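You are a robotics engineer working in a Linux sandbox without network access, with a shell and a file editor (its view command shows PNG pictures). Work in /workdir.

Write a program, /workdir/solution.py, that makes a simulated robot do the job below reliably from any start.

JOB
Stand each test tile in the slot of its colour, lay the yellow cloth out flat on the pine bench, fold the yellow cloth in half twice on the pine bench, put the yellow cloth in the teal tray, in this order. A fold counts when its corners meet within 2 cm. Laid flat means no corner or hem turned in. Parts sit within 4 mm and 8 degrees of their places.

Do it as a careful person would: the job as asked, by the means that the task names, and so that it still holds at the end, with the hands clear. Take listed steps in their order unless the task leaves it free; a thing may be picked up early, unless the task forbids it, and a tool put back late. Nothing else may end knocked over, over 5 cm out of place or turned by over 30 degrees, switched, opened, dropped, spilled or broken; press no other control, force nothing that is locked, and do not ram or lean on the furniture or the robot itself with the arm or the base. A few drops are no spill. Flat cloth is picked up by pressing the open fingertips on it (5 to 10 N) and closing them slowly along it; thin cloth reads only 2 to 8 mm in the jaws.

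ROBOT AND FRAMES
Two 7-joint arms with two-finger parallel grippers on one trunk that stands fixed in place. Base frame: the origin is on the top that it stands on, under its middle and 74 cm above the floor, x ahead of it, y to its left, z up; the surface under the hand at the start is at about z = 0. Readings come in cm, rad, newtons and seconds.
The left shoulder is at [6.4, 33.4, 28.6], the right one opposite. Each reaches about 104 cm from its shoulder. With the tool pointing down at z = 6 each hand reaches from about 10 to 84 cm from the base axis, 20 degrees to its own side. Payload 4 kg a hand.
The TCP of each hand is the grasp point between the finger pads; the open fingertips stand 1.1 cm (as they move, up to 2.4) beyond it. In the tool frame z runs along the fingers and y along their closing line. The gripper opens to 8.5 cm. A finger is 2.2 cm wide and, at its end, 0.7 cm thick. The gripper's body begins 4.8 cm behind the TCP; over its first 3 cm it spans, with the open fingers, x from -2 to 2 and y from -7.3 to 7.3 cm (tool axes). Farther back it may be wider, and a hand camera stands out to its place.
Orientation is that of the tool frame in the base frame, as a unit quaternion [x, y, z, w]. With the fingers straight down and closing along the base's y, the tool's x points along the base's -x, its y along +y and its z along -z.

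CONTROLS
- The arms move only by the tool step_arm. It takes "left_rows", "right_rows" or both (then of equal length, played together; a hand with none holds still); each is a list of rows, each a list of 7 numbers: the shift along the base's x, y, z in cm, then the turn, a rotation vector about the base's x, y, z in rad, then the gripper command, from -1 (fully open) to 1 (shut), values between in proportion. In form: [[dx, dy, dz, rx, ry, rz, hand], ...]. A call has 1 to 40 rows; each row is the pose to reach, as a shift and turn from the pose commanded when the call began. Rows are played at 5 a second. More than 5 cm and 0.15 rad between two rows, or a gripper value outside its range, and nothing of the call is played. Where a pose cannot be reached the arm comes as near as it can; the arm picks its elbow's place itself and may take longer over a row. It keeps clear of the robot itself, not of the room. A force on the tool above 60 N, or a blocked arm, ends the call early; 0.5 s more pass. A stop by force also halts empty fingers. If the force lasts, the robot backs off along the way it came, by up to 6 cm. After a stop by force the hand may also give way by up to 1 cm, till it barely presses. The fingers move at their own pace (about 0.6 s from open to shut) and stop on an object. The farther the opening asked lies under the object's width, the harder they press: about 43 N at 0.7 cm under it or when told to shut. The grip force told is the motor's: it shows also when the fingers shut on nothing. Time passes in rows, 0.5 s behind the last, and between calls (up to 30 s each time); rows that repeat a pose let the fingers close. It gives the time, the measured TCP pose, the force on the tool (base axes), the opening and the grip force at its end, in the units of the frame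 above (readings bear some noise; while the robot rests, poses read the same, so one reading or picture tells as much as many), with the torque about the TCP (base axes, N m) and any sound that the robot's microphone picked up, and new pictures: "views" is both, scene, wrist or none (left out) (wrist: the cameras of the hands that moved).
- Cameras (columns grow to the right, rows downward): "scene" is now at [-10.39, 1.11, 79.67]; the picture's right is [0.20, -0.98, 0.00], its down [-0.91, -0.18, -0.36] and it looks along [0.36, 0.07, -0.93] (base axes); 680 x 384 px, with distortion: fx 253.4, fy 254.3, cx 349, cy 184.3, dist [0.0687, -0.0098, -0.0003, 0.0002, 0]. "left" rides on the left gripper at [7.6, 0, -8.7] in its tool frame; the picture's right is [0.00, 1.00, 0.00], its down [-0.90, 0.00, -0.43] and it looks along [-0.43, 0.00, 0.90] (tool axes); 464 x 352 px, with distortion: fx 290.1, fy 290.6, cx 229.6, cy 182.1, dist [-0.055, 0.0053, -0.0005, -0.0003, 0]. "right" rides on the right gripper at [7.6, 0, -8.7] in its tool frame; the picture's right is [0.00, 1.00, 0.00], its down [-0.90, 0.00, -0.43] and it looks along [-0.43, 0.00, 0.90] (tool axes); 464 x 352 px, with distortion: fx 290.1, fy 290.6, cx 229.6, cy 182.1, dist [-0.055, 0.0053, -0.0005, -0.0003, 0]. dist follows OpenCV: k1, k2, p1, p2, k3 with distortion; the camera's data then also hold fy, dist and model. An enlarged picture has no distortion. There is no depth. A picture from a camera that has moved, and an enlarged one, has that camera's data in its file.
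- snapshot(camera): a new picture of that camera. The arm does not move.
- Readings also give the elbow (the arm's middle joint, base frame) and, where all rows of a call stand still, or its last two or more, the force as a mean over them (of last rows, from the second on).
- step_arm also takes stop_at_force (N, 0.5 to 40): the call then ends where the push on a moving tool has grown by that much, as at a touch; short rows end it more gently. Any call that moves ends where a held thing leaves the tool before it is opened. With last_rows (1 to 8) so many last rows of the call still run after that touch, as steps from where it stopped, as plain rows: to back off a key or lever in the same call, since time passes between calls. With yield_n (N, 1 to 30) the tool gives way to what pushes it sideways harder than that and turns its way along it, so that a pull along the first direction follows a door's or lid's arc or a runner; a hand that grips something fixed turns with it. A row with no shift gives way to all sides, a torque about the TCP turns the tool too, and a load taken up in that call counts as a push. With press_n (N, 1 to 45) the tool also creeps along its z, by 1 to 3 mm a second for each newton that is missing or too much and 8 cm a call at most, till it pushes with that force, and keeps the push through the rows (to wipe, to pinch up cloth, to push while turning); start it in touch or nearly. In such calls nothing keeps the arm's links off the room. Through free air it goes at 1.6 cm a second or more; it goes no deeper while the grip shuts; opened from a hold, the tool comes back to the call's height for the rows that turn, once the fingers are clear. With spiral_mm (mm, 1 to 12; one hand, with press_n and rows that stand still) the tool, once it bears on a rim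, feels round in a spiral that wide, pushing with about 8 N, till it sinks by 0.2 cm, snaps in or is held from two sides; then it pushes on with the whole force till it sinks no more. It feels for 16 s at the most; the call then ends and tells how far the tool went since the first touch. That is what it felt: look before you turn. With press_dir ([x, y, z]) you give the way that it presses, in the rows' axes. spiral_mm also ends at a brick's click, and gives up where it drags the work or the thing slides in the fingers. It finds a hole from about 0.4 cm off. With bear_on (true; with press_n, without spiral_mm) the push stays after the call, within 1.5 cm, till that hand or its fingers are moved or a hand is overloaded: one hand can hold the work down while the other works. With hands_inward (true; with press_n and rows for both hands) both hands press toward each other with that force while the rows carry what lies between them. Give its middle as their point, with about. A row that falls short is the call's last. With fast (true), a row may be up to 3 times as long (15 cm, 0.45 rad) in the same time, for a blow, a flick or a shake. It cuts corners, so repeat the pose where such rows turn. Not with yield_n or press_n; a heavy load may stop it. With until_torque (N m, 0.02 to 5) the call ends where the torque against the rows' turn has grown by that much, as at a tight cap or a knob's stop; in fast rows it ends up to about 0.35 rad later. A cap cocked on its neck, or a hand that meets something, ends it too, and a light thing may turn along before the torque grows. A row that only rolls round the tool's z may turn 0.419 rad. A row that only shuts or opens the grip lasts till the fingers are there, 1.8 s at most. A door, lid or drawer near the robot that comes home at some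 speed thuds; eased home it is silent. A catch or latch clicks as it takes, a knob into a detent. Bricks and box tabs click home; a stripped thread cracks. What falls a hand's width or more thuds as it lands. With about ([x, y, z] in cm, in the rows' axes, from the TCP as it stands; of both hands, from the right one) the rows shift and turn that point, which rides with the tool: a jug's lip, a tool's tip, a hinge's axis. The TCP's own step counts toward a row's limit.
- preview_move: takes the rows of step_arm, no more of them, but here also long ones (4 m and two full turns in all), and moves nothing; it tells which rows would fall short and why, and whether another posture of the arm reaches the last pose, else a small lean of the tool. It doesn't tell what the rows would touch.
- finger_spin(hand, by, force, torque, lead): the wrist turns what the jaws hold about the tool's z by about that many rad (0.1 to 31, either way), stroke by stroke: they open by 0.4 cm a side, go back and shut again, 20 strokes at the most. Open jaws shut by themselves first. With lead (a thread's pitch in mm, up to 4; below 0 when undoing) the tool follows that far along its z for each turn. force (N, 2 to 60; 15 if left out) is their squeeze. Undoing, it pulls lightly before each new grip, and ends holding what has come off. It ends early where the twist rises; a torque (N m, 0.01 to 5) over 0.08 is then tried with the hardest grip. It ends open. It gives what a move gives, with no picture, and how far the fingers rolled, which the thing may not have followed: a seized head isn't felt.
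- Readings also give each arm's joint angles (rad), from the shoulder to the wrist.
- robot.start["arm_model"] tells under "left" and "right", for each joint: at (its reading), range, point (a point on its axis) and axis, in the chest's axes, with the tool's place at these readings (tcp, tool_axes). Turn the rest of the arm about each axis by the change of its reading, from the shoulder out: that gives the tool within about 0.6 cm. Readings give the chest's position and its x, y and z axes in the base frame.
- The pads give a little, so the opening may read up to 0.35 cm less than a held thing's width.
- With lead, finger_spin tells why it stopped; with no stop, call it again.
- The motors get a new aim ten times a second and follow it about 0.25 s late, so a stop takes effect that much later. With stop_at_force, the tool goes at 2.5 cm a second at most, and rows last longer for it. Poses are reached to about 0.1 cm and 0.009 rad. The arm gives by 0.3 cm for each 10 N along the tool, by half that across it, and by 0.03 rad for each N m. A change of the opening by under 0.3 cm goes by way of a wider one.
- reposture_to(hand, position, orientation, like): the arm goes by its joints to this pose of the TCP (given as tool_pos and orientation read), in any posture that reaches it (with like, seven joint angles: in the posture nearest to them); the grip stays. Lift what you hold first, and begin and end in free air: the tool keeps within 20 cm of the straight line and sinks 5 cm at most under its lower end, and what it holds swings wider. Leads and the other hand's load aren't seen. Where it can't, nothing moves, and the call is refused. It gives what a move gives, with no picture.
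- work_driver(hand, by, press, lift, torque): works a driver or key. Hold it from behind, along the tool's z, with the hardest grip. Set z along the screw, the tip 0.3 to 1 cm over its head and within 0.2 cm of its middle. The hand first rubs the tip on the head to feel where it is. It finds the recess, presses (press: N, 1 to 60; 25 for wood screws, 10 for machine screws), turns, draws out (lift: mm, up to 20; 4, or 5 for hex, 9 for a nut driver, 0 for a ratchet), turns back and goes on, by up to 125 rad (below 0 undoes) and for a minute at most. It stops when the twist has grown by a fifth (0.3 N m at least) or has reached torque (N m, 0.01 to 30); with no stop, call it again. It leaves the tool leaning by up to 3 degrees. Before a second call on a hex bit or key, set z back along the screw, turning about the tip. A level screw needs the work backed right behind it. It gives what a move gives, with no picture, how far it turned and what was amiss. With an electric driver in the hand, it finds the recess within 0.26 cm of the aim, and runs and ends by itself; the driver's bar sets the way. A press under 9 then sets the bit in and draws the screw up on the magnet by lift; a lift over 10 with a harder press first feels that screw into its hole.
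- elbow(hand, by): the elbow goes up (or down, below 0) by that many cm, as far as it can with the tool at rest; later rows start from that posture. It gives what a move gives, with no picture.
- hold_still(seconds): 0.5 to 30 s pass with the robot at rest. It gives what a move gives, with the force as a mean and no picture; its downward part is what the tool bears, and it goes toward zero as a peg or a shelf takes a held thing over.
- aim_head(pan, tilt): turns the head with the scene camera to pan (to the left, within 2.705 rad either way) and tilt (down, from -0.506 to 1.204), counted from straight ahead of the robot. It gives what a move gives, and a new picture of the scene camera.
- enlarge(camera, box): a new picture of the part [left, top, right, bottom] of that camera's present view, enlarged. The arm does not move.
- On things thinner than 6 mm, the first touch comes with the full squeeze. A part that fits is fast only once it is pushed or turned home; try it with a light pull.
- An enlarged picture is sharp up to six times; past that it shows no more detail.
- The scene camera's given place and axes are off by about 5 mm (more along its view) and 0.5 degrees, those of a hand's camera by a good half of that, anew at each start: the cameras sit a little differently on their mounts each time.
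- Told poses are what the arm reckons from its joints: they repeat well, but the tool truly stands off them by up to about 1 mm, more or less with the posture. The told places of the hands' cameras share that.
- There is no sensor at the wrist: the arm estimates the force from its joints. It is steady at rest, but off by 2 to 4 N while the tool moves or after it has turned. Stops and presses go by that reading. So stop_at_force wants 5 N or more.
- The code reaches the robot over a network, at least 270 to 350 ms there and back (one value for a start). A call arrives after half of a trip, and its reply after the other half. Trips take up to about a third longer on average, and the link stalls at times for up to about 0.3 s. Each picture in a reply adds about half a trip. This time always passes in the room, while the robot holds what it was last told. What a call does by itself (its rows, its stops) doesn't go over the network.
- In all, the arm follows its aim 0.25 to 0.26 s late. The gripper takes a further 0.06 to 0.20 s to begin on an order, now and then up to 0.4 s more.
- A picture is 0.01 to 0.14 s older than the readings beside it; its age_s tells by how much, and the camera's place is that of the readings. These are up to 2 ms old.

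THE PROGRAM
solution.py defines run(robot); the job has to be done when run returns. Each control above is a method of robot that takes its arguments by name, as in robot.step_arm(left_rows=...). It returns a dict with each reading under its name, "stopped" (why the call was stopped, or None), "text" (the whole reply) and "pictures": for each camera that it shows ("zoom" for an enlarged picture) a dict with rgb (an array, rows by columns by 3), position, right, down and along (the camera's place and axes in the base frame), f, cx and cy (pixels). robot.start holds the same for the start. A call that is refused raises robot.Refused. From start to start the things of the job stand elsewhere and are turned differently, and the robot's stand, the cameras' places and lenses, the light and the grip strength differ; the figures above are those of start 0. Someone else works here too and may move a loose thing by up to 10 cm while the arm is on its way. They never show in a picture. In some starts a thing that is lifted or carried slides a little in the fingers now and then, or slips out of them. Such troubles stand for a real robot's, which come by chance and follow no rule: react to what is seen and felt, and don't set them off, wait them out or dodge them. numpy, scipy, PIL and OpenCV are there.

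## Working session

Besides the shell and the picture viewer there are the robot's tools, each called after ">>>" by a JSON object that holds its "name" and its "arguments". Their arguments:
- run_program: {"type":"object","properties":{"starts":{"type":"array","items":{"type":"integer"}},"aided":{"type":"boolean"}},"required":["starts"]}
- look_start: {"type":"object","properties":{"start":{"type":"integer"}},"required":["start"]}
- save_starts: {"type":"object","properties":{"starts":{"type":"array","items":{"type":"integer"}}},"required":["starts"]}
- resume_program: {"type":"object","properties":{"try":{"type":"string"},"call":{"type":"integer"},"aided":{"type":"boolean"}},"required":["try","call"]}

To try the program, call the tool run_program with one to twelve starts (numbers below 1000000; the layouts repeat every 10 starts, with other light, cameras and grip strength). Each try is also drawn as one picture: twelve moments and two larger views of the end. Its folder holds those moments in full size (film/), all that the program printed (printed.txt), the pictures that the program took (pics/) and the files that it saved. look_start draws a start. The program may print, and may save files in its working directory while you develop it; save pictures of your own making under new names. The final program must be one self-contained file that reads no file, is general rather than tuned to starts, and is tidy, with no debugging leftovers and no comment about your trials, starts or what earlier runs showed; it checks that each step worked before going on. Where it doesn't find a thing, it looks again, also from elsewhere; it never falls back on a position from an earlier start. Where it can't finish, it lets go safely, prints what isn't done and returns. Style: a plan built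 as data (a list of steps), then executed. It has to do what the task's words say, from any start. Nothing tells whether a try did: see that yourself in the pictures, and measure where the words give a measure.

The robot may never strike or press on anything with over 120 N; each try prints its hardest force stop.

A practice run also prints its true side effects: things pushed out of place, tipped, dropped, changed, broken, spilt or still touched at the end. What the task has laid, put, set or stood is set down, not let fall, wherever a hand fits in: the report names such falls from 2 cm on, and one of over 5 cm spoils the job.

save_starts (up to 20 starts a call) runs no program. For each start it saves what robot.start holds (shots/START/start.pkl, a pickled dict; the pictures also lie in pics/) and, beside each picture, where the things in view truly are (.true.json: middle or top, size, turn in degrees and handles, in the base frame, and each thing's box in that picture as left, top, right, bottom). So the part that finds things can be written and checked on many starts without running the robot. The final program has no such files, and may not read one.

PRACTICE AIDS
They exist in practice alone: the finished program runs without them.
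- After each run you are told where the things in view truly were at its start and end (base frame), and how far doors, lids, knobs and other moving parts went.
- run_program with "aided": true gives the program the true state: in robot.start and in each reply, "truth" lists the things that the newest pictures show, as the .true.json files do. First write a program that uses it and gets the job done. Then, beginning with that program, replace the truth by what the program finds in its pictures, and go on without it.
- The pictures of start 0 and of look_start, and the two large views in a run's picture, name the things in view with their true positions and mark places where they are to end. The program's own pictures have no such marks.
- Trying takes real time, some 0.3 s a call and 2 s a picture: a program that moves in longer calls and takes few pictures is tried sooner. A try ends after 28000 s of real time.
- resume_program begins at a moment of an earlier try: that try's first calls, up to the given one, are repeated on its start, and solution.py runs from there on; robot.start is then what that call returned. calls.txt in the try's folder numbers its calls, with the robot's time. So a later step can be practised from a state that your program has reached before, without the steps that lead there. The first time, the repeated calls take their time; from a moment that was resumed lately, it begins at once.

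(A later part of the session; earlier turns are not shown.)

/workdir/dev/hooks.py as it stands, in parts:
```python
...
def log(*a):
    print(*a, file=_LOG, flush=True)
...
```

```bash
cd /workdir
for i in 0 1 3 4 7 9 10 11; do echo "== $i"; grep -E "== cloth|MOVED" runs/016_start$i/log.txt | sed 's/ z \[.*//' | cut -c1-150; done
```

```text
== 0
== cloth 1 t 272.6 [ 23.5 -14.3] [24.9 12.1] misfit [4.7 4. ] open 0.28 sides [11.4, 17.3, 13.0, 13.1] diag 9.5 24.4
== cloth 2 t 300.0 [ 24.9 -10.6] [13.7 20.9] misfit [6.8 5.1] open 0.26 sides [7.9, 6.8, 14.2, 15.8] diag 7.1 8.8
== cloth 3 t 334.9 [ 51.6 -12.8] [25.2 19.9] misfit [10.5  9.8] open 0.39 sides [7.9, 24.2, 20.9, 26.1] diag 22.2 21.2
== cloth 4 t 357.0 [ 51.9 -11.6] [24.7 20.7] misfit [11. 10.] open 0.40 sides [7.8, 24.5, 21.6, 25.9] diag 21.6 21.6
== cloth 5 t 381.5 [ 47.5 -14.2] [18.7 26.5] misfit [10.4  9.3] open 0.38 sides [6.9, 21.8, 20.8, 25.3] diag 21.8 19.8
== cloth 6 t 411.3 [ 33.1 -17.1] [26.2 26.6] misfit [11.3  9.6] open 0.62 sides [8.6, 25.7, 26.4, 26.9] diag 33.3 19.5
== cloth 7 t 439.2 [ 40.8 -13.2] [26.2 28.1] misfit [2.1 1.8] open 0.92 sides [25.8, 27.3, 25.5, 26.2] diag 38.0 36.1
== 1
== cloth 1 t 318.9 [ 23.5 -29.1] [25.  12.5] misfit [4.9 4.6] open 0.28 sides [11.4, 17.3, 13.0, 13.1] diag 9.5 24.4
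== cloth 2 t 350.6 [ 26.6 -24.3] [15.1 21.6] misfit [7.7 5.6] open 0.31 sides [2.8, 3.2, 11.2, 16.2] diag 5.9 13.9
== cloth 3 t 364.6 [ 26.6 -24.5] [14.8 21.6] misfit [7.7 5.6] open 0.31 sides [2.8, 3.2, 11.2, 16.2] diag 5.9 13.9
== cloth 4 t 372.2 [ 26.7 -24.4] [14.7 21.8] misfit [7.6 5.6] open 0.31 sides [2.8, 3.2, 11.2, 16.2] diag 5.9 13.9
== cloth 5 t 403.5 [ 29.9 -29.4] [24.3 14. ] misfit [6.8 5.1] open 0.32 sides [10.8, 7.9, 9.6, 18.2] diag 11.9 17.5
== cloth 6 t 412.0 [ 30.1 -29.6] [23.9 13.9] misfit [6.9 5.2] open 0.32 sides [10.8, 7.9, 9.6, 18.2] diag 11.9 17.5
== cloth 7 t 419.4 [ 30.1 -29.6] [24.  14.1] misfit [7.1 5.4] open 0.32 sides [10.8, 7.9, 9.6, 18.2] diag 11.9 17.5
== 3
== cloth 1 t 309.3 [ 23.6 -14.3] [24.7 12.4] misfit [4.8 4.3] open 0.28 sides [11.4, 17.3, 13.0, 13.1] diag 9.5 24.4
== cloth 2 t 335.3 [28.7 -9.8] [19.7 14.6] misfit [7.8 5.7] open 0.26 sides [4.7, 2.9, 10.0, 14.9] diag 5.4 11.9
== cloth 3 t 367.4 [ 43.4 -17.5] [18.2 25.4] misfit [10.7  9. ] open 0.41 sides [13.3, 14.5, 15.1, 21.5] diag 21.0 8.2
== cloth 4 t 395.2 [ 43.1 -11.7] [26.9 27.6] misfit [5.4 5. ] open 0.79 sides [26.5, 23.3, 16.7, 22.5] diag 30.1 32.0
== cloth 5 t 402.3 [ 43.2 -11.6] [27.  27.5] misfit [5.4 5. ] open 0.79 sides [26.5, 23.3, 16.7, 22.5] diag 30.1 32.0
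== cloth 6 t 444.8 [ 41.3 -13.2] [26.7 27.4] misfit [2.7 3.6] open 0.86 sides [26.1, 25.9, 26.8, 23.3] diag 37.3 34.9
== cloth 7 t 475.4 [ 39.2 -13.4] [25.9 27.8] misfit [1.5 2.2] open 0.86 sides [26.5, 25.3, 25.3, 25.3] diag 36.9 35.5
== 4
== cloth 1 t 313.8 [ 23.6 -29.2] [25.  12.3] misfit [5.  4.5] open 0.28 sides [11.4, 17.3, 13.0, 13.1] diag 9.5 24.4
== cloth 2 t 337.0 [ 23.3 -29. ] [25.7 10.2] misfit [4.3 3.1] open 0.26 sides [11.2, 19.7, 9.5, 15.1] diag 10.0 26.2
== cloth 3 t 345.0 [ 23.4 -28.9] [25.7 10.1] misfit [4.3 3.1] open 0.26 sides [11.2, 19.7, 9.5, 15.1] diag 10.0 26.2
== cloth 4 t 353.3 [ 23.3 -29. ] [25.9 10.1] misfit [4.3 3.3] open 0.26 sides [11.2, 19.7, 9.5, 15.1] diag 10.0 26.2
== cloth 5 t 361.3 [ 23.3 -29. ] [25.7 10.3] misfit [4.3 3.2] open 0.26 sides [11.2, 19.7, 9.5, 15.1] diag 10.0 26.2
== cloth 6 t 369.3 [ 23.3 -29. ] [25.8 10.2] misfit [4.2 3.4] open 0.26 sides [11.2, 19.7, 9.5, 15.1] diag 10.0 26.2
== cloth 7 t 377.5 [ 23.2 -29. ] [25.9 10.2] misfit [4.3 3.4] open 0.26 sides [11.2, 19.7, 9.5, 15.1] diag 10.0 26.2
== 7
== cloth 1 t 242.3 [ 23.5 -14.2] [24.8 12.2] misfit [4.9 4.3] open 0.28 sides [11.4, 17.3, 13.0, 13.1] diag 9.5 24.4
== cloth 2 t 268.9 [ 26.  -10.7] [15.  23.9] misfit [8.7 6.1] open 0.30 sides [10.4, 1.2, 13.5, 23.5] diag 11.0 14.2
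== cloth 3 t 297.2 [ 42.4 -12.2] [25.8 27.6] misfit [5.3 5.5] open 0.78 sides [25.5, 27.4, 16.9, 26.4] diag 34.0 33.9
== cloth 4 t 324.0 [ 40.8 -13.8] [27.6 27.3] misfit [1.1 1.2] open 0.95 sides [26.4, 26.6, 26.6, 26.8] diag 37.3 38.0
== cloth 5 t 351.8 [ 39.4 -12.5] [27.6 27.7] misfit [1.5 1.6] open 0.98 sides [27.2, 27.1, 25.6, 26.4] diag 37.9 37.3
== cloth 6 t 383.0 [ 40.9 -13.7] [27.8 27.7] misfit [0.8 0.7] open 0.99 sides [26.8, 27.4, 27.4, 27.2] diag 38.5 38.4
== 9
== cloth 1 t 311.8 [ 23.7 -14.2] [24.8 12.3] misfit [4.8 4.4] open 0.28 sides [11.4, 17.3, 13.0, 13.1] diag 9.5 24.4
== cloth 2 t 321.4 [ 23.7 -14.3] [24.8 12.4] misfit [5.  4.4] open 0.28 sides [11.4, 17.3, 13.0, 13.1] diag 9.5 24.4
== cloth 3 t 348.7 [26.3 -9. ] [13.7 23.5] misfit [7.8 5.7] open 0.28 sides [9.5, 1.7, 11.7, 22.4] diag 10.9 13.1
== cloth 4 t 377.7 [ 46.8 -14.2] [21.8 25.1] misfit [ 9.1 10. ] open 0.38 sides [16.0, 23.1, 22.1, 26.2] diag 9.9 25.6
== cloth 5 t 394.5 [ 46.2 -13.5] [21.7 24.2] misfit [8.5 9.5] open 0.38 sides [15.7, 22.9, 21.6, 26.1] diag 11.2 23.1
== cloth 6 t 427.9 [ 33.2 -14.5] [26.4 16.3] misfit [7.4 5.6] open 0.38 sides [18.7, 17.4, 10.3, 22.6] diag 12.8 25.3
== cloth 7 t 458.7 [39.  -6.8] [23.5 16.8] misfit [9.9 7.7] open 0.36 sides [20.5, 19.1, 7.6, 11.6] diag 18.2 20.6
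   > MOVED? yellow
== 10
== cloth 1 t 247.0 [ 23.6 -14.2] [24.7 12.3] misfit [5.1 4.2] open 0.28 sides [11.4, 17.3, 13.0, 13.1] diag 9.5 24.4
== cloth 2 t 279.3 [ 29.8 -11.9] [23.1 16. ] misfit [5.7 6.3] open 0.34 sides [12.3, 1.7, 11.1, 9.3] diag 12.9 10.0
== cloth 3 t 310.7 [ 32.4 -12.7] [23.2 18.1] misfit [6.7 6.1] open 0.38 sides [9.8, 8.5, 19.8, 19.7] diag 17.7 19.8
== cloth 4 t 338.9 [ 34.8 -11.2] [24.8 18.3] misfit [8.1 9.1] open 0.37 sides [11.4, 11.8, 19.7, 19.3] diag 21.8 20.1
== cloth 5 t 381.4 [ 38.8 -11.3] [26.6 25.9] misfit [3.3 3.9] open 0.75 sides [26.8, 22.4, 23.5, 21.7] diag 33.8 32.8
== cloth 6 t 408.6 [ 38.8 -11.7] [26.  25.4] misfit [1.9 4.2] open 0.77 sides [26.2, 22.6, 23.6, 22.4] diag 34.1 32.7
== cloth 7 t 442.3 [ 40.9 -14.4] [26.5 27.9] misfit [1.8 2.6] open 0.87 sides [26.4, 24.9, 24.6, 27.1] diag 36.3 36.5
== 11
== cloth 1 t 222.4 [ 23.5 -29.1] [24.9 12.4] misfit [4.9 4.5] open 0.28 sides [11.4, 17.3, 13.0, 13.1] diag 9.5 24.4
== cloth 2 t 250.0 [ 26.  -23.6] [15.3 21.5] misfit [8.8 6.3] open 0.30 sides [8.1, 2.1, 13.7, 20.2] diag 8.1 15.1
== cloth 3 t 281.2 [ 36.5 -28.9] [31.5 17.4] misfit [9.2 7. ] open 0.45 sides [16.4, 12.1, 18.2, 22.0] diag 15.7 29.4
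== cloth 4 t 315.4 [ 42.3 -26.3] [27.3 27.5] misfit [4.4 4.3] open 0.81 sides [21.5, 24.3, 26.4, 25.8] diag 34.9 33.6
== cloth 5 t 341.6 [ 40.6 -31.2] [27.  27.4] misfit [6.9 4.9] open 0.89 sides [26.7, 25.1, 21.8, 20.7] diag 37.4 28.0
== cloth 6 t 367.6 [ 41.2 -27.4] [26.9 28. ] misfit [2.  1.6] open 0.93 sides [25.7, 25.6, 26.1, 25.3] diag 37.2 35.3
== cloth 7 t 378.0 [ 41.3 -27.5] [26.9 27.8] misfit [1.9 1.5] open 0.93 sides [25.7, 25.6, 26.1, 25.3] diag 37.2 35.3
```

```bash
cd /workdir; python3 - <<'E'
import cv2, numpy as np, glob
rows=[]
for i in (0,3,10,11):
    fs=sorted(glob.glob(f'runs/016_start{i}/c0*.png'))[:7]
    ims=[cv2.resize(cv2.imread(f),(270,270)) for f in fs]
    while len(ims)<7: ims.append(np.zeros((270,270,3),np.uint8))
    rows.append(np.hstack(ims))
cv2.imwrite('tmp/m.png',np.vstack(rows))
E
cat dev/draw.py
```

```text
def draw_patch(pic, cloth, doubtful=(), true=None, half=25):
    c = cloth.middle; res = 0.125
    X, Y = np.meshgrid(np.arange(c[0] + half, c[0] - half, -res), np.arange(c[1] + half, c[1] - half, -res), indexing='ij')
    uv = project(pic, np.dstack([X, Y, np.full_like(X, 0.2)])).astype(np.float32)
    im = np.ascontiguousarray(cv2.remap(pic['rgb'], uv[..., 0], uv[..., 1], cv2.INTER_CUBIC)[..., ::-1])
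    px = lambda p: (int(round((c[1] + half - p[1]) / res)), int(round((c[0] + half - p[0]) / res)))
    for p in cloth.outline[::4]: im[min(max(px(p)[1], 0), len(im) - 1), min(max(px(p)[0], 0), len(im) - 1)] = (255, 0, 0)
    for k in corners_of(cloth):
        cv2.putText(im, '%.1f' % k.trueness, px(k.at), 0, 0.4, (255, 255, 255), 1)
    for i, (m, a, b) in enumerate(hems_of(cloth, doubtful)[:2]):
        cv2.line(im, px(a.at), px(b.at), (0, 0, 255) if i == 0 else (255, 128, 0), 1); cv2.putText(im, '%.2f' % m, px((a.at + b.at) / 2), 0, 0.45, (0, 0, 255), 1)
    for i, p in enumerate(true if true is not None else []): cv2.circle(im, px(p), 4, (0, 160, 0), 1)
    r = cloth.rectangle()
    cv2.putText(im, 'A%.2f %.1fx%.1f mis %.1f %.1f %s' % (cloth.area / SIDE ** 2, *r[2], *misfit(cloth), '' if cloth.whole else 'CUT'), (3, len(im) - 5), 0, 0.5, (255, 255, 255), 1)
    return im
```

View /workdir/tmp/m.png

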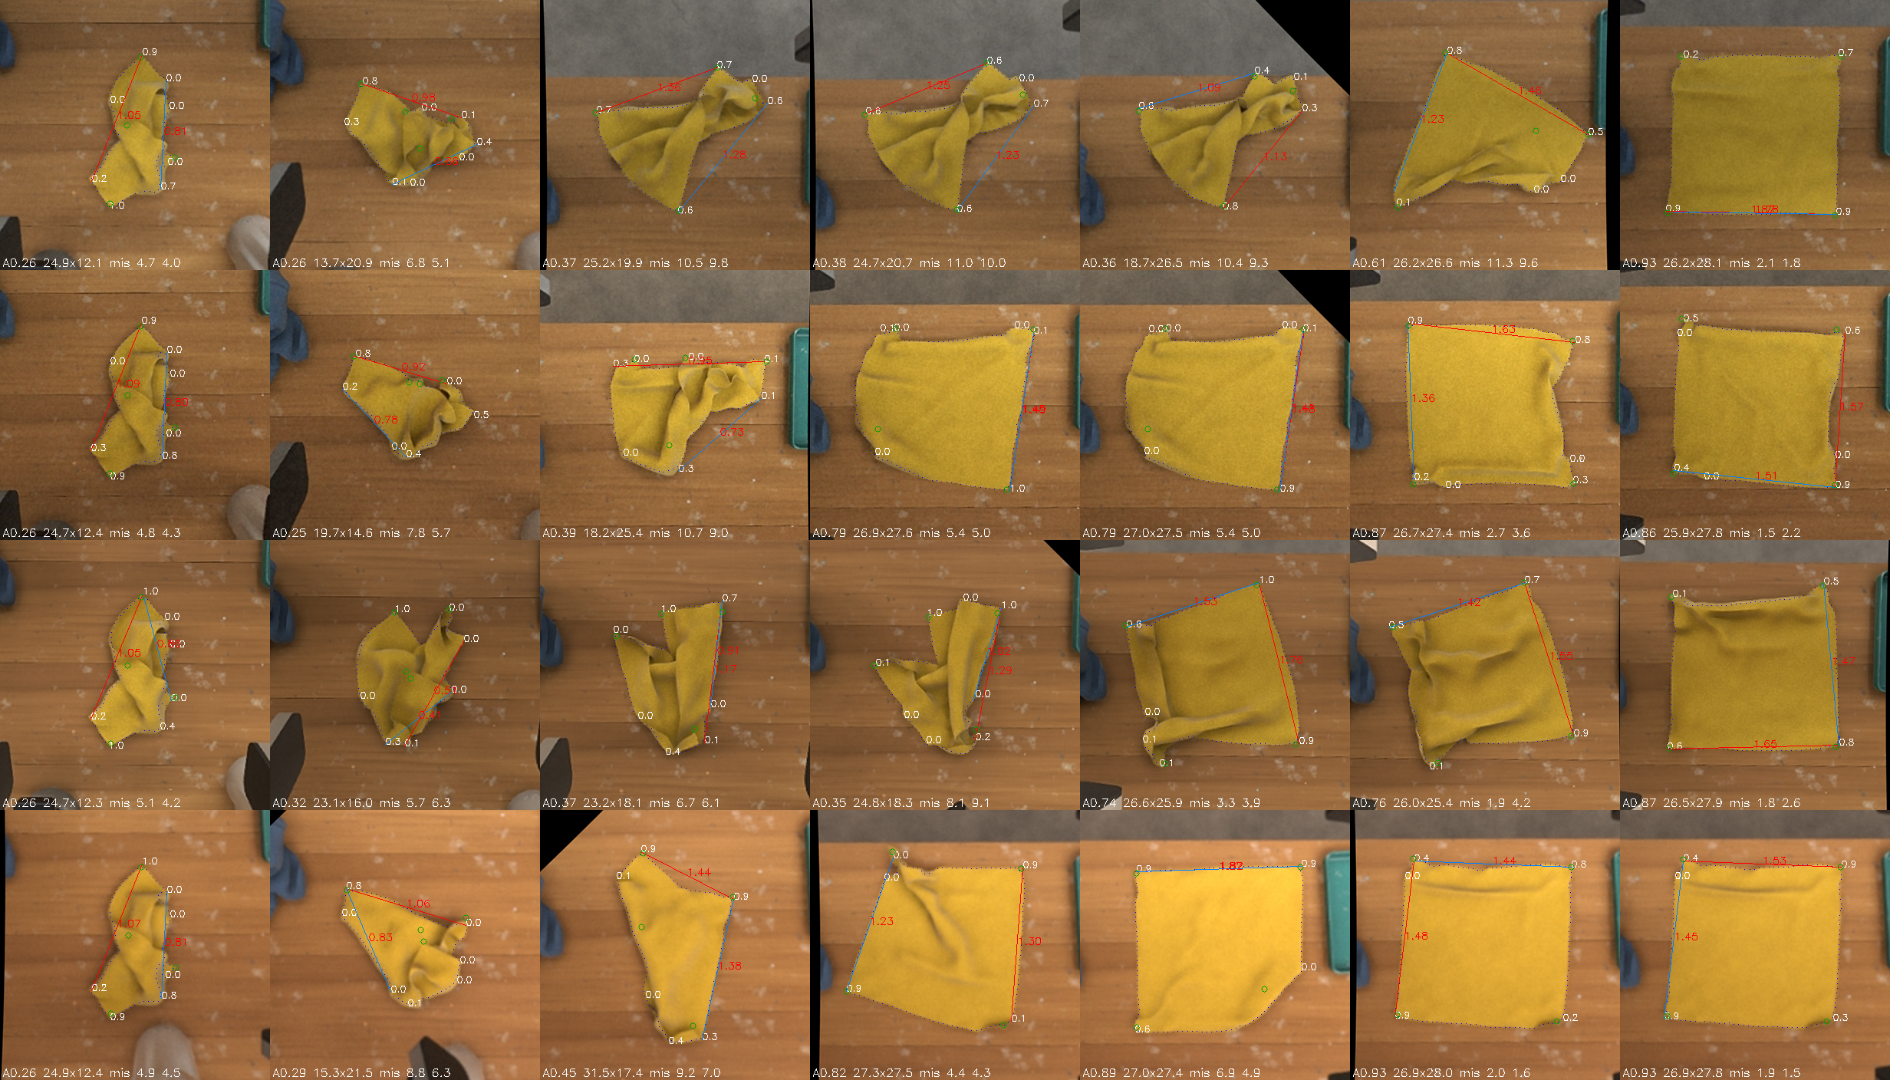

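```bash
cd /workdir; cat > dev/rounds.py <<'E'
import sys,re
# compact per-round view of a log
for f in sys.argv[1:]:
    print('##',f); out=[]
    for l in open(f+'/log.txt'):
        if l.startswith('== cloth'):
            if out: print('    ',' '.join(out))
            out=[]; m=re.search(r'cloth (\d+) t (\S+).*misfit (\[.*?\])(?: open (\S+))?',l); print('  c%s t%s mis%s open %s'%m.groups(),end='')
        elif l.startswith('#') and re.search(r'/(pinch|carry|release|hover|let_go)',l):
            w=l.split()[2].split('/')[-1]
            if w=='hover': out.append('hov'+('!' if 'STOP' in l else '')); continue
            hs=re.findall(r'([lr])\[(.*?)\] g(\S+) F(\S+)',l)
            s=w[:2]+':'+','.join('%s%s@%s'%(h,g[1:] if g[0]=='0' else g,p.split(', ')[2]) for h,p,g,F in hs)
            if 'STOP' in l: s+='!'+('lost' if 'left the tool' in l else 'F' if 'force' in l else 'blk')
            if w not in('release','let_go'): out.append(s)
    print('    ',' '.join(out))
E
python3 dev/rounds.py runs/016_start{0,1,3,4,9,10} | cut -c1-260
```

```text
## runs/016_start0
     hov
  c1 t272.6 mis[4.7 4. ] open 0.28     hov pi:l4.08@0.5 pi:l.29@0.7 pi:l.29@2.2 ca:l.29@37.5 ca:l.29@0.7
  c2 t300.0 mis[6.8 5.1] open 0.26     hov pi:l3.48@0.1,r3.41@0.6 pi:l.19@0.2,r.84@0.4 pi:l.19@1.7,r.29@2.1 ca:l.19@28.7,r.29@28.6 ca:l.19@28.6,r.29@28.7 ca:l.17@0.8,r.29@1.0
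  c3 t334.9 mis[10.5  9.8] open 0.39     hov pi:l3.43@0.1,r3.36@0.3 pi:l.19@0.1,r.00@0.3 pi:l.19@1.6,r.00@1.9
  c4 t357.0 mis[11. 10.] open 0.40     hov pi:l3.41@0.1,r3.43@0.3 pi:l.00@0.1,r.29@0.8 pi:l.00@1.4,r.29@2.0!lost
  c5 t381.5 mis[10.4  9.3] open 0.38     hov pi:l3.41@0.6,r3.43@0.6 pi:l.17@0.2,r.29@0.5 pi:l.17@1.7,r.24@2.3 ca:l.17@28.6,r.24@28.8 ca:l.17@28.6,r.24@28.8 ca:l.17@0.8,r.24@1.0
  c6 t411.3 mis[11.3  9.6] open 0.62     hov pi:l3.36@0.2,r3.36@0.3 pi:l.19@0.1,r.17@0.2 pi:l.19@1.8,r.17@1.9 ca:l.19@28.7,r.17@28.7 ca:l.19@28.7,r.17@28.7!F ca:l.19@1.1,r.17@1.3
  c7 t439.2 mis[2.1 1.8] open 0.92     hov pi:l3.41@0.5,r3.43@0.8 pi:l.00@0.1,r.17@0.3 pi:l.00@1.2,r.17@1.5!lost
## runs/016_start1
     hov
  c1 t318.9 mis[4.9 4.6] open 0.28     hov pi:l4.03@0.6 pi:l.47@0.6 pi:l.40@2.4 ca:l.40@37.7 ca:l.40@2.3
  c2 t350.6 mis[7.7 5.6] open 0.31     hov
  c3 t364.6 mis[7.7 5.6] open 0.31     hov
  c4 t372.2 mis[7.6 5.6] open 0.31     hov pi:r4.00@0.5 pi:r.22@0.1 pi:r.22@2.0 ca:r.22@37.8 ca:r.22@2.3
  c5 t403.5 mis[6.8 5.1] open 0.32     hov!
  c6 t412.0 mis[6.9 5.2] open 0.32     hov
  c7 t419.4 mis[7.1 5.4] open 0.32     hov
## runs/016_start3
     hov
  c1 t309.3 mis[4.8 4.3] open 0.28     hov pi:l4.09@0.6 pi:l.53@0.5 pi:l.33@1.9 ca:l.33@37.4 ca:l.33@0.6
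  c2 t335.3 mis[7.8 5.7] open 0.26     hov pi:l3.46@0.1,r3.40@0.6 pi:l.20@0.2,r.33@0.6 pi:l.17@1.8,r.33@2.3 ca:l.17@28.6,r.33@28.7 ca:l.17@28.6,r.33@28.6!F ca:l.17@1.2,r.33@1.3
  c3 t367.4 mis[10.7  9. ] open 0.41     hov pi:l3.46@0.6,r3.37@0.6 pi:l.20@0.1,r.20@0.1 pi:l.20@1.7,r.20@1.8 ca:l.20@28.5,r.20@28.7 ca:l.20@28.5,r.20@28.7 ca:l.20@0.7,r.20@0.8
  c4 t395.2 mis[5.4 5. ] open 0.79     hov
  c5 t402.3 mis[5.4 5. ] open 0.79     hov pi:l3.43@0.6,r3.40@0.6 pi:l.20@0.1,r.20@0.1 pi:l.20@1.6,r.20@1.7 ca:l.20@19.4,r.20@20.6 ca:l.17@27.9,r.20@28.1 ca:l.20@29.0,r.20@29.0!F ca:l.20@1.1,r.20@1.2
  c6 t444.8 mis[2.7 3.6] open 0.86     hov pi:l3.40@0.5,r3.40@0.6 pi:l.23@0.1,r.17@0.1 pi:l.20@1.7,r.17@1.9 ca:l.20@28.7,r.13@28.8 ca:l.20@0.7,r.00@0.9
  c7 t475.4 mis[1.5 2.2] open 0.86     hov pi:l3.43@0.2,r3.37@0.6 pi:l.20@0.1,r.20@0.4 pi:l.20@1.8,r.20@2.3 ca:l.17@28.7,r.20@28.9 ca:l.17@28.8,r.20@28.9 ca:l.17@1.1,r.20@1.1
## runs/016_start4
     hov
  c1 t313.8 mis[5.  4.5] open 0.28     hov pi:l3.36@0.6,r3.36@0.5 pi:l.00@0.2,r.20@0.2 pi:l.00@1.8,r.20@1.8!lost
  c2 t337.0 mis[4.3 3.1] open 0.26     hov
  c3 t345.0 mis[4.3 3.1] open 0.26     hov
  c4 t353.3 mis[4.3 3.3] open 0.26     hov
  c5 t361.3 mis[4.3 3.2] open 0.26     hov
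  c6 t369.3 mis[4.2 3.4] open 0.26     hov
  c7 t377.5 mis[4.3 3.4] open 0.26     hov
## runs/016_start9
     hov
  c1 t311.8 mis[4.8 4.4] open 0.28     hov
  c2 t321.4 mis[5.  4.4] open 0.28     hov pi:l3.99@0.6 pi:l.36@0.7 pi:l.27@2.3 ca:l.27@37.6 ca:l.27@0.8
  c3 t348.7 mis[7.8 5.7] open 0.28     hov pi:l3.44@0.1,r3.40@0.6 pi:l.21@0.2,r.88@0.3 pi:l.21@1.8,r.27@2.0 ca:l.17@28.7,r.27@28.8 ca:l.17@28.7,r.27@28.7 ca:l.17@0.9,r.23@0.9
  c4 t377.7 mis[ 9.1 10. ] open 0.38     hov pi:l3.40@0.3,r3.44@0.4 pi:l.08@0.2,r.21@0.2 pi:l.08@1.7,r.21@1.9
  c5 t394.5 mis[8.5 9.5] open 0.38     hov pi:r4.03@0.2 pi:r.36@0.3 pi:r.32@1.9 ca:r.27@37.6 ca:r.32@0.9
  c6 t427.9 mis[7.4 5.6] open 0.38     hov pi:l3.40@0.2,r3.40@0.2 pi:l.27@0.1,r.13@0.2 pi:l.27@1.8,r.13@1.9 ca:l.23@28.6,r.00@28.6!lost ca:l.23@29.0,r.00@29.0 ca:l.23@1.2,r.00@1.2
  c7 t458.7 mis[9.9 7.7] open 0.36     hov
## runs/016_start10
     hov
  c1 t247.0 mis[5.1 4.2] open 0.28     hov pi:l4.00@0.6 pi:l.41@0.6 pi:l.20@2.2 ca:l.20@37.6 ca:l.20@2.2
  c2 t279.3 mis[5.7 6.3] open 0.34     hov pi:l4.05@0.1 pi:l.24@0.1 pi:l.24@1.7 ca:l.24@37.6 ca:l.24@2.1
  c3 t310.7 mis[6.7 6.1] open 0.38     hov pi:l3.40@0.2,r3.40@0.6 pi:l.28@0.1,r.13@0.3 pi:l.24@1.7,r.13@2.0 ca:l.24@15.0,r.13@16.3 ca:l.24@16.0,r.13@17.3 ca:l.24@16.1,r.13@18.0
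  c4 t338.9 mis[8.1 9.1] open 0.37     hov pi:l3.49@0.5,r3.40@0.5 pi:l.20@0.1,r.20@0.3 pi:l.20@1.8,r.20@2.0 ca:l.20@16.9,r.20@18.5 ca:l.20@26.0,r.20@26.4 ca:l.20@27.2,r.20@27.6!F ca:l.20@2.4,r.20@2.5
  c5 t381.4 mis[3.3 3.9] open 0.75     hov pi:l3.40@0.6,r3.40@0.6 pi:l.20@0.1,r.00@0.2 pi:l.20@1.1,r.00@1.2!lost
  c6 t408.6 mis[1.9 4.2] open 0.77     hov pi:l3.40@0.5,r3.44@0.6 pi:l.71@0.1,r.20@0.2 pi:l.20@1.7,r.20@1.8 ca:l.20@28.6,r.20@28.7 ca:l.20@28.7,r.20@28.6!F ca:l.20@2.4,r.20@2.5
  c7 t442.3 mis[1.8 2.6] open 0.87     hov pi:l3.40@0.5,r3.40@0.8 pi:l.20@0.1,r.43@0.4 pi:l.20@1.8,r.20@2.2 ca:l.15@28.7,r.20@28.8 ca:l.15@2.2,r.20@2.3
```

```bash
cd /workdir; for i in 1 3 4 9 10; do echo "## $i"; awk '/== cloth 1/{f=1} f' runs/016_start$i/log.txt | grep -B1 -E "TEXT|hover.*STOP" | grep -v "^--" | sed 's/\[\[.*\]\]//' | cut -c1-420 | head -6; done
```

```text
## 1
#99 360.2 spread_cloth/hover l[33.2, -16.2, 16.6, 4.6, 0.0, 0.0] g3.49 F-1 r[30.0, -32.1, 17.8, 4.3, 0.1, 0.1] g3.35 F3  
      TEXT ['right hand out of reach, approached as far as the arm can: row 18 (row 18: the arm would meet the other arm; short by 0.8 cm and 0.017 rad)', "left joints allow a turn about the tool's z of: [6.283, 0.0]", "right joints allow a turn about the tool's z of: [0.873, -1.92]"]
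#101 368.2 spread_cloth/hover l[32.9, -17.2, 12.8, 4.6, -0.0, -0.0] g3.35 F1 r[30.0, -30.9, 26.3, 4.6, 0.0, -0.0] g6.01 F1  
      TEXT ['right hand out of reach, approached as far as the arm can: row 11 (row 11: the arm would meet the other arm; short by 1.7 cm and 0.035 rad)', "left joints allow a turn about the tool's z of: [6.283, 0.0]", "right joints allow a turn about the tool's z of: [2.793, 0.0]"]
== cloth 5 t 403.5 [ 29.9 -29.4] [24.3 14. ] misfit [6.8 5.1] open 0.32 sides [10.8, 7.9, 9.6, 18.2] diag 11.9 17.5 z [0.1, 0.1, 0.9, 2.6]
#111 407.8 spread_cloth/hover l[31.8, -13.7, 19.6, 3.6, 0.0, 0.0] g3.60 F2 r[37.7, -24.0, 28.3, 2.8, -0.1, 0.1] g5.08 F-0  STOP stopped in row 8 (left hand): the arm was blocked (arm near the other arm); the commanded pose is now the meas
## 3
#117 398.4 spread_cloth/hover l[32.0, -14.0, 17.4, 3.3, -0.0, -0.0] g3.53 F0 r[51.3, -22.8, 19.1, 2.6, 0.0, 0.0] g3.89 F0  
      TEXT ['left hand out of reach, approached as far as the arm can: row 10 (row 10: the arm would meet the other arm; short by 3.3 cm and 0.105 rad)', "left joints allow a turn about the tool's z of: [0.349, -2.618]", "right joints allow a turn about the tool's z of: [0.0, -3.665]"]
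#123 422.1 lay_by_hem/carry l[34.5, -13.7, 19.4, 2.6, -0.1, -0.0] g0.20 F-0 r[53.6, -26.5, 20.6, 2.4, -0.1, 0.0] g0.20 F-4  
      TEXT ['left hand out of reach, approached as far as the arm can: row 6 (row 6: the arm would meet the other arm; short by 1.4 cm and 0.052 rad)', "left joints allow a turn about the tool's z of: [4.189, -1.92]", "right joints allow a turn about the tool's z of: [0.0, -3.84]"]
## 4
#97 340.5 spread_cloth/hover l[15.5, -23.9, 17.4, 2.4, -0.1, 0.1] g3.48 F2 r[23.1, -30.5, 17.0, 2.7, 0.3, -0.2] g3.44 F0  
      TEXT ['left hand out of reach, approached as far as the arm can: row 11 (row 11: the arm would meet the other arm; short by 3.7 cm and 0.017 rad)', "left joints allow a turn about the tool's z of: [0.0, 0.0]", "right joints allow a turn about the tool's z of: [2.793, -2.094]"]
#99 348.9 spread_cloth/hover l[15.5, -24.0, 17.5, 2.4, -0.1, 0.1] g3.40 F-0 r[23.3, -30.6, 17.0, 2.6, 0.3, -0.2] g3.44 F-0  
      TEXT ['left hand out of reach, approached as far as the arm can: row 11 (row 11: the arm would meet the other arm; short by 3.6 cm and 0.017 rad)', "left joints allow a turn about the tool's z of: [0.0, 0.0]", "right joints allow a turn about the tool's z of: [2.793, -0.349]"]
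#101 356.8 spread_cloth/hover l[15.5, -23.7, 17.4, 2.4, -0.1, 0.1] g3.40 F1 r[23.1, -30.6, 17.0, 2.6, 0.3, -0.2] g3.40 F-1  
      TEXT ['left hand out of reach, approached as far as the arm can: row 11 (row 11: the arm would meet the other arm; short by 3.8 cm and 0.017 rad)', "left joints allow a turn about the tool's z of: [0.0, 0.0]", "right joints allow a turn about the tool's z of: [2.793, -5.585]"]
## 9
#91 317.6 spread_cloth/hover l[18.0, -6.7, 17.4, 2.3, 0.0, 0.0] g3.49 F1 r[34.1, -15.1, 17.0, 2.3, -0.0, 0.0] g3.44 F0  
      TEXT ['left hand out of reach, approached as far as the arm can: row 11 (row 11: the arm would meet the other arm; short by 3.1 cm and 0.105 rad)', "left joints allow a turn about the tool's z of: [4.014, -2.967]", "right joints allow a turn about the tool's z of: [0.0, -4.363]"]
## 10
#94 330.6 lay_by_hem/carry l[27.5, -12.1, 15.0, 2.9, -0.0, 0.0] g0.24 F0 r[45.9, -19.8, 16.3, 2.8, -0.1, -0.0] g0.13 F-2  
      TEXT ['left hand out of reach, approached as far as the arm can: row 5 (row 5: the arm would meet the other arm; short by 1.5 cm and 0.052 rad)', "left joints allow a turn about the tool's z of: [0.698, -1.047]", "right joints allow a turn about the tool's z of: [0.0, -3.491]"]
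#95 332.5 lay_by_hem/carry l[29.1, -11.4, 16.0, 2.8, -0.1, -0.0] g0.24 F-2 r[46.2, -20.3, 17.3, 2.7, -0.1, 0.0] g0.13 F-0  
      TEXT ['left hand out of reach, approached as far as the arm can: row 5 (row 5: the arm would meet the other arm; short by 0.5 cm and 0.017 rad)', "left joints allow a turn about the tool's z of: [0.0, -1.396]", "right joints allow a turn about the tool's z of: [0.0, -3.665]"]
#96 333.6 lay_by_hem/carry l[29.3, -11.3, 16.1, 2.8, -0.1, -0.0] g0.24 F-2 r[47.1, -20.2, 18.0, 2.7, -0.1, -0.0] g0.13 F-0  
      TEXT ['left hand out of reach, approached as far as the arm can: row 1 (row 1: the arm would meet the other arm; short by 1.9 cm and 0.087 rad)', "left joints allow a turn about the tool's z of: [0.0, -1.571]", "right joints allow a turn about the tool's z of: [0.0, -3.665]"]
```

```bash
cd /workdir
python3 - <<'E'
import cv2, numpy as np, glob
fs=[f'runs/016_start{s}/c0{k}.png' for s,ks in ((7,(2,3,4,5,6)),(9,(3,4,6,7)),(1,(2,5)),(8,(2,3,4,5,6,7)),(5,(2,3,4,5,6,7)),(6,(2,3,4,5,6))) for k in ks]
ims=[cv2.resize(cv2.imread(f),(270,270)) if cv2.imread(f) is not None else np.zeros((270,270,3),np.uint8) for f in fs]
cv2.imwrite('tmp/m.png',np.vstack([np.hstack(ims[i:i+7]) for i in range(0,28,7)]))
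E
python3 -c "
import json;d=json.load(open('shots/0/pics/'+[f for f in __import__('os').listdir('shots/0/pics') if 'scene' in f and 'true' in f][0]));print([t for t in (d if isinstance(d,list) else d['things']) if 'cloth' in t['name'] and 'yellow' in t['name']])"
```

```text
[{'name': 'yellow cloth', 'centre': [23.9, -14.1, 1.7], 'corners': [[36.3, -14.5, 0.9], [16.8, -6.1, 1.2], [14.9, -17.3, 2.6], [31.6, -19.0, 0.3]], 'top_z': 5.1, 'own_corners': [[25.1, -12.3, 1.4], [36.3, -14.5, 0.9], [19.9, -20.1, 0.1], [12.4, -9.5, 0.1]], 'lies_open': 0.28, 'box': [387, 151, 431, 216]}]
```

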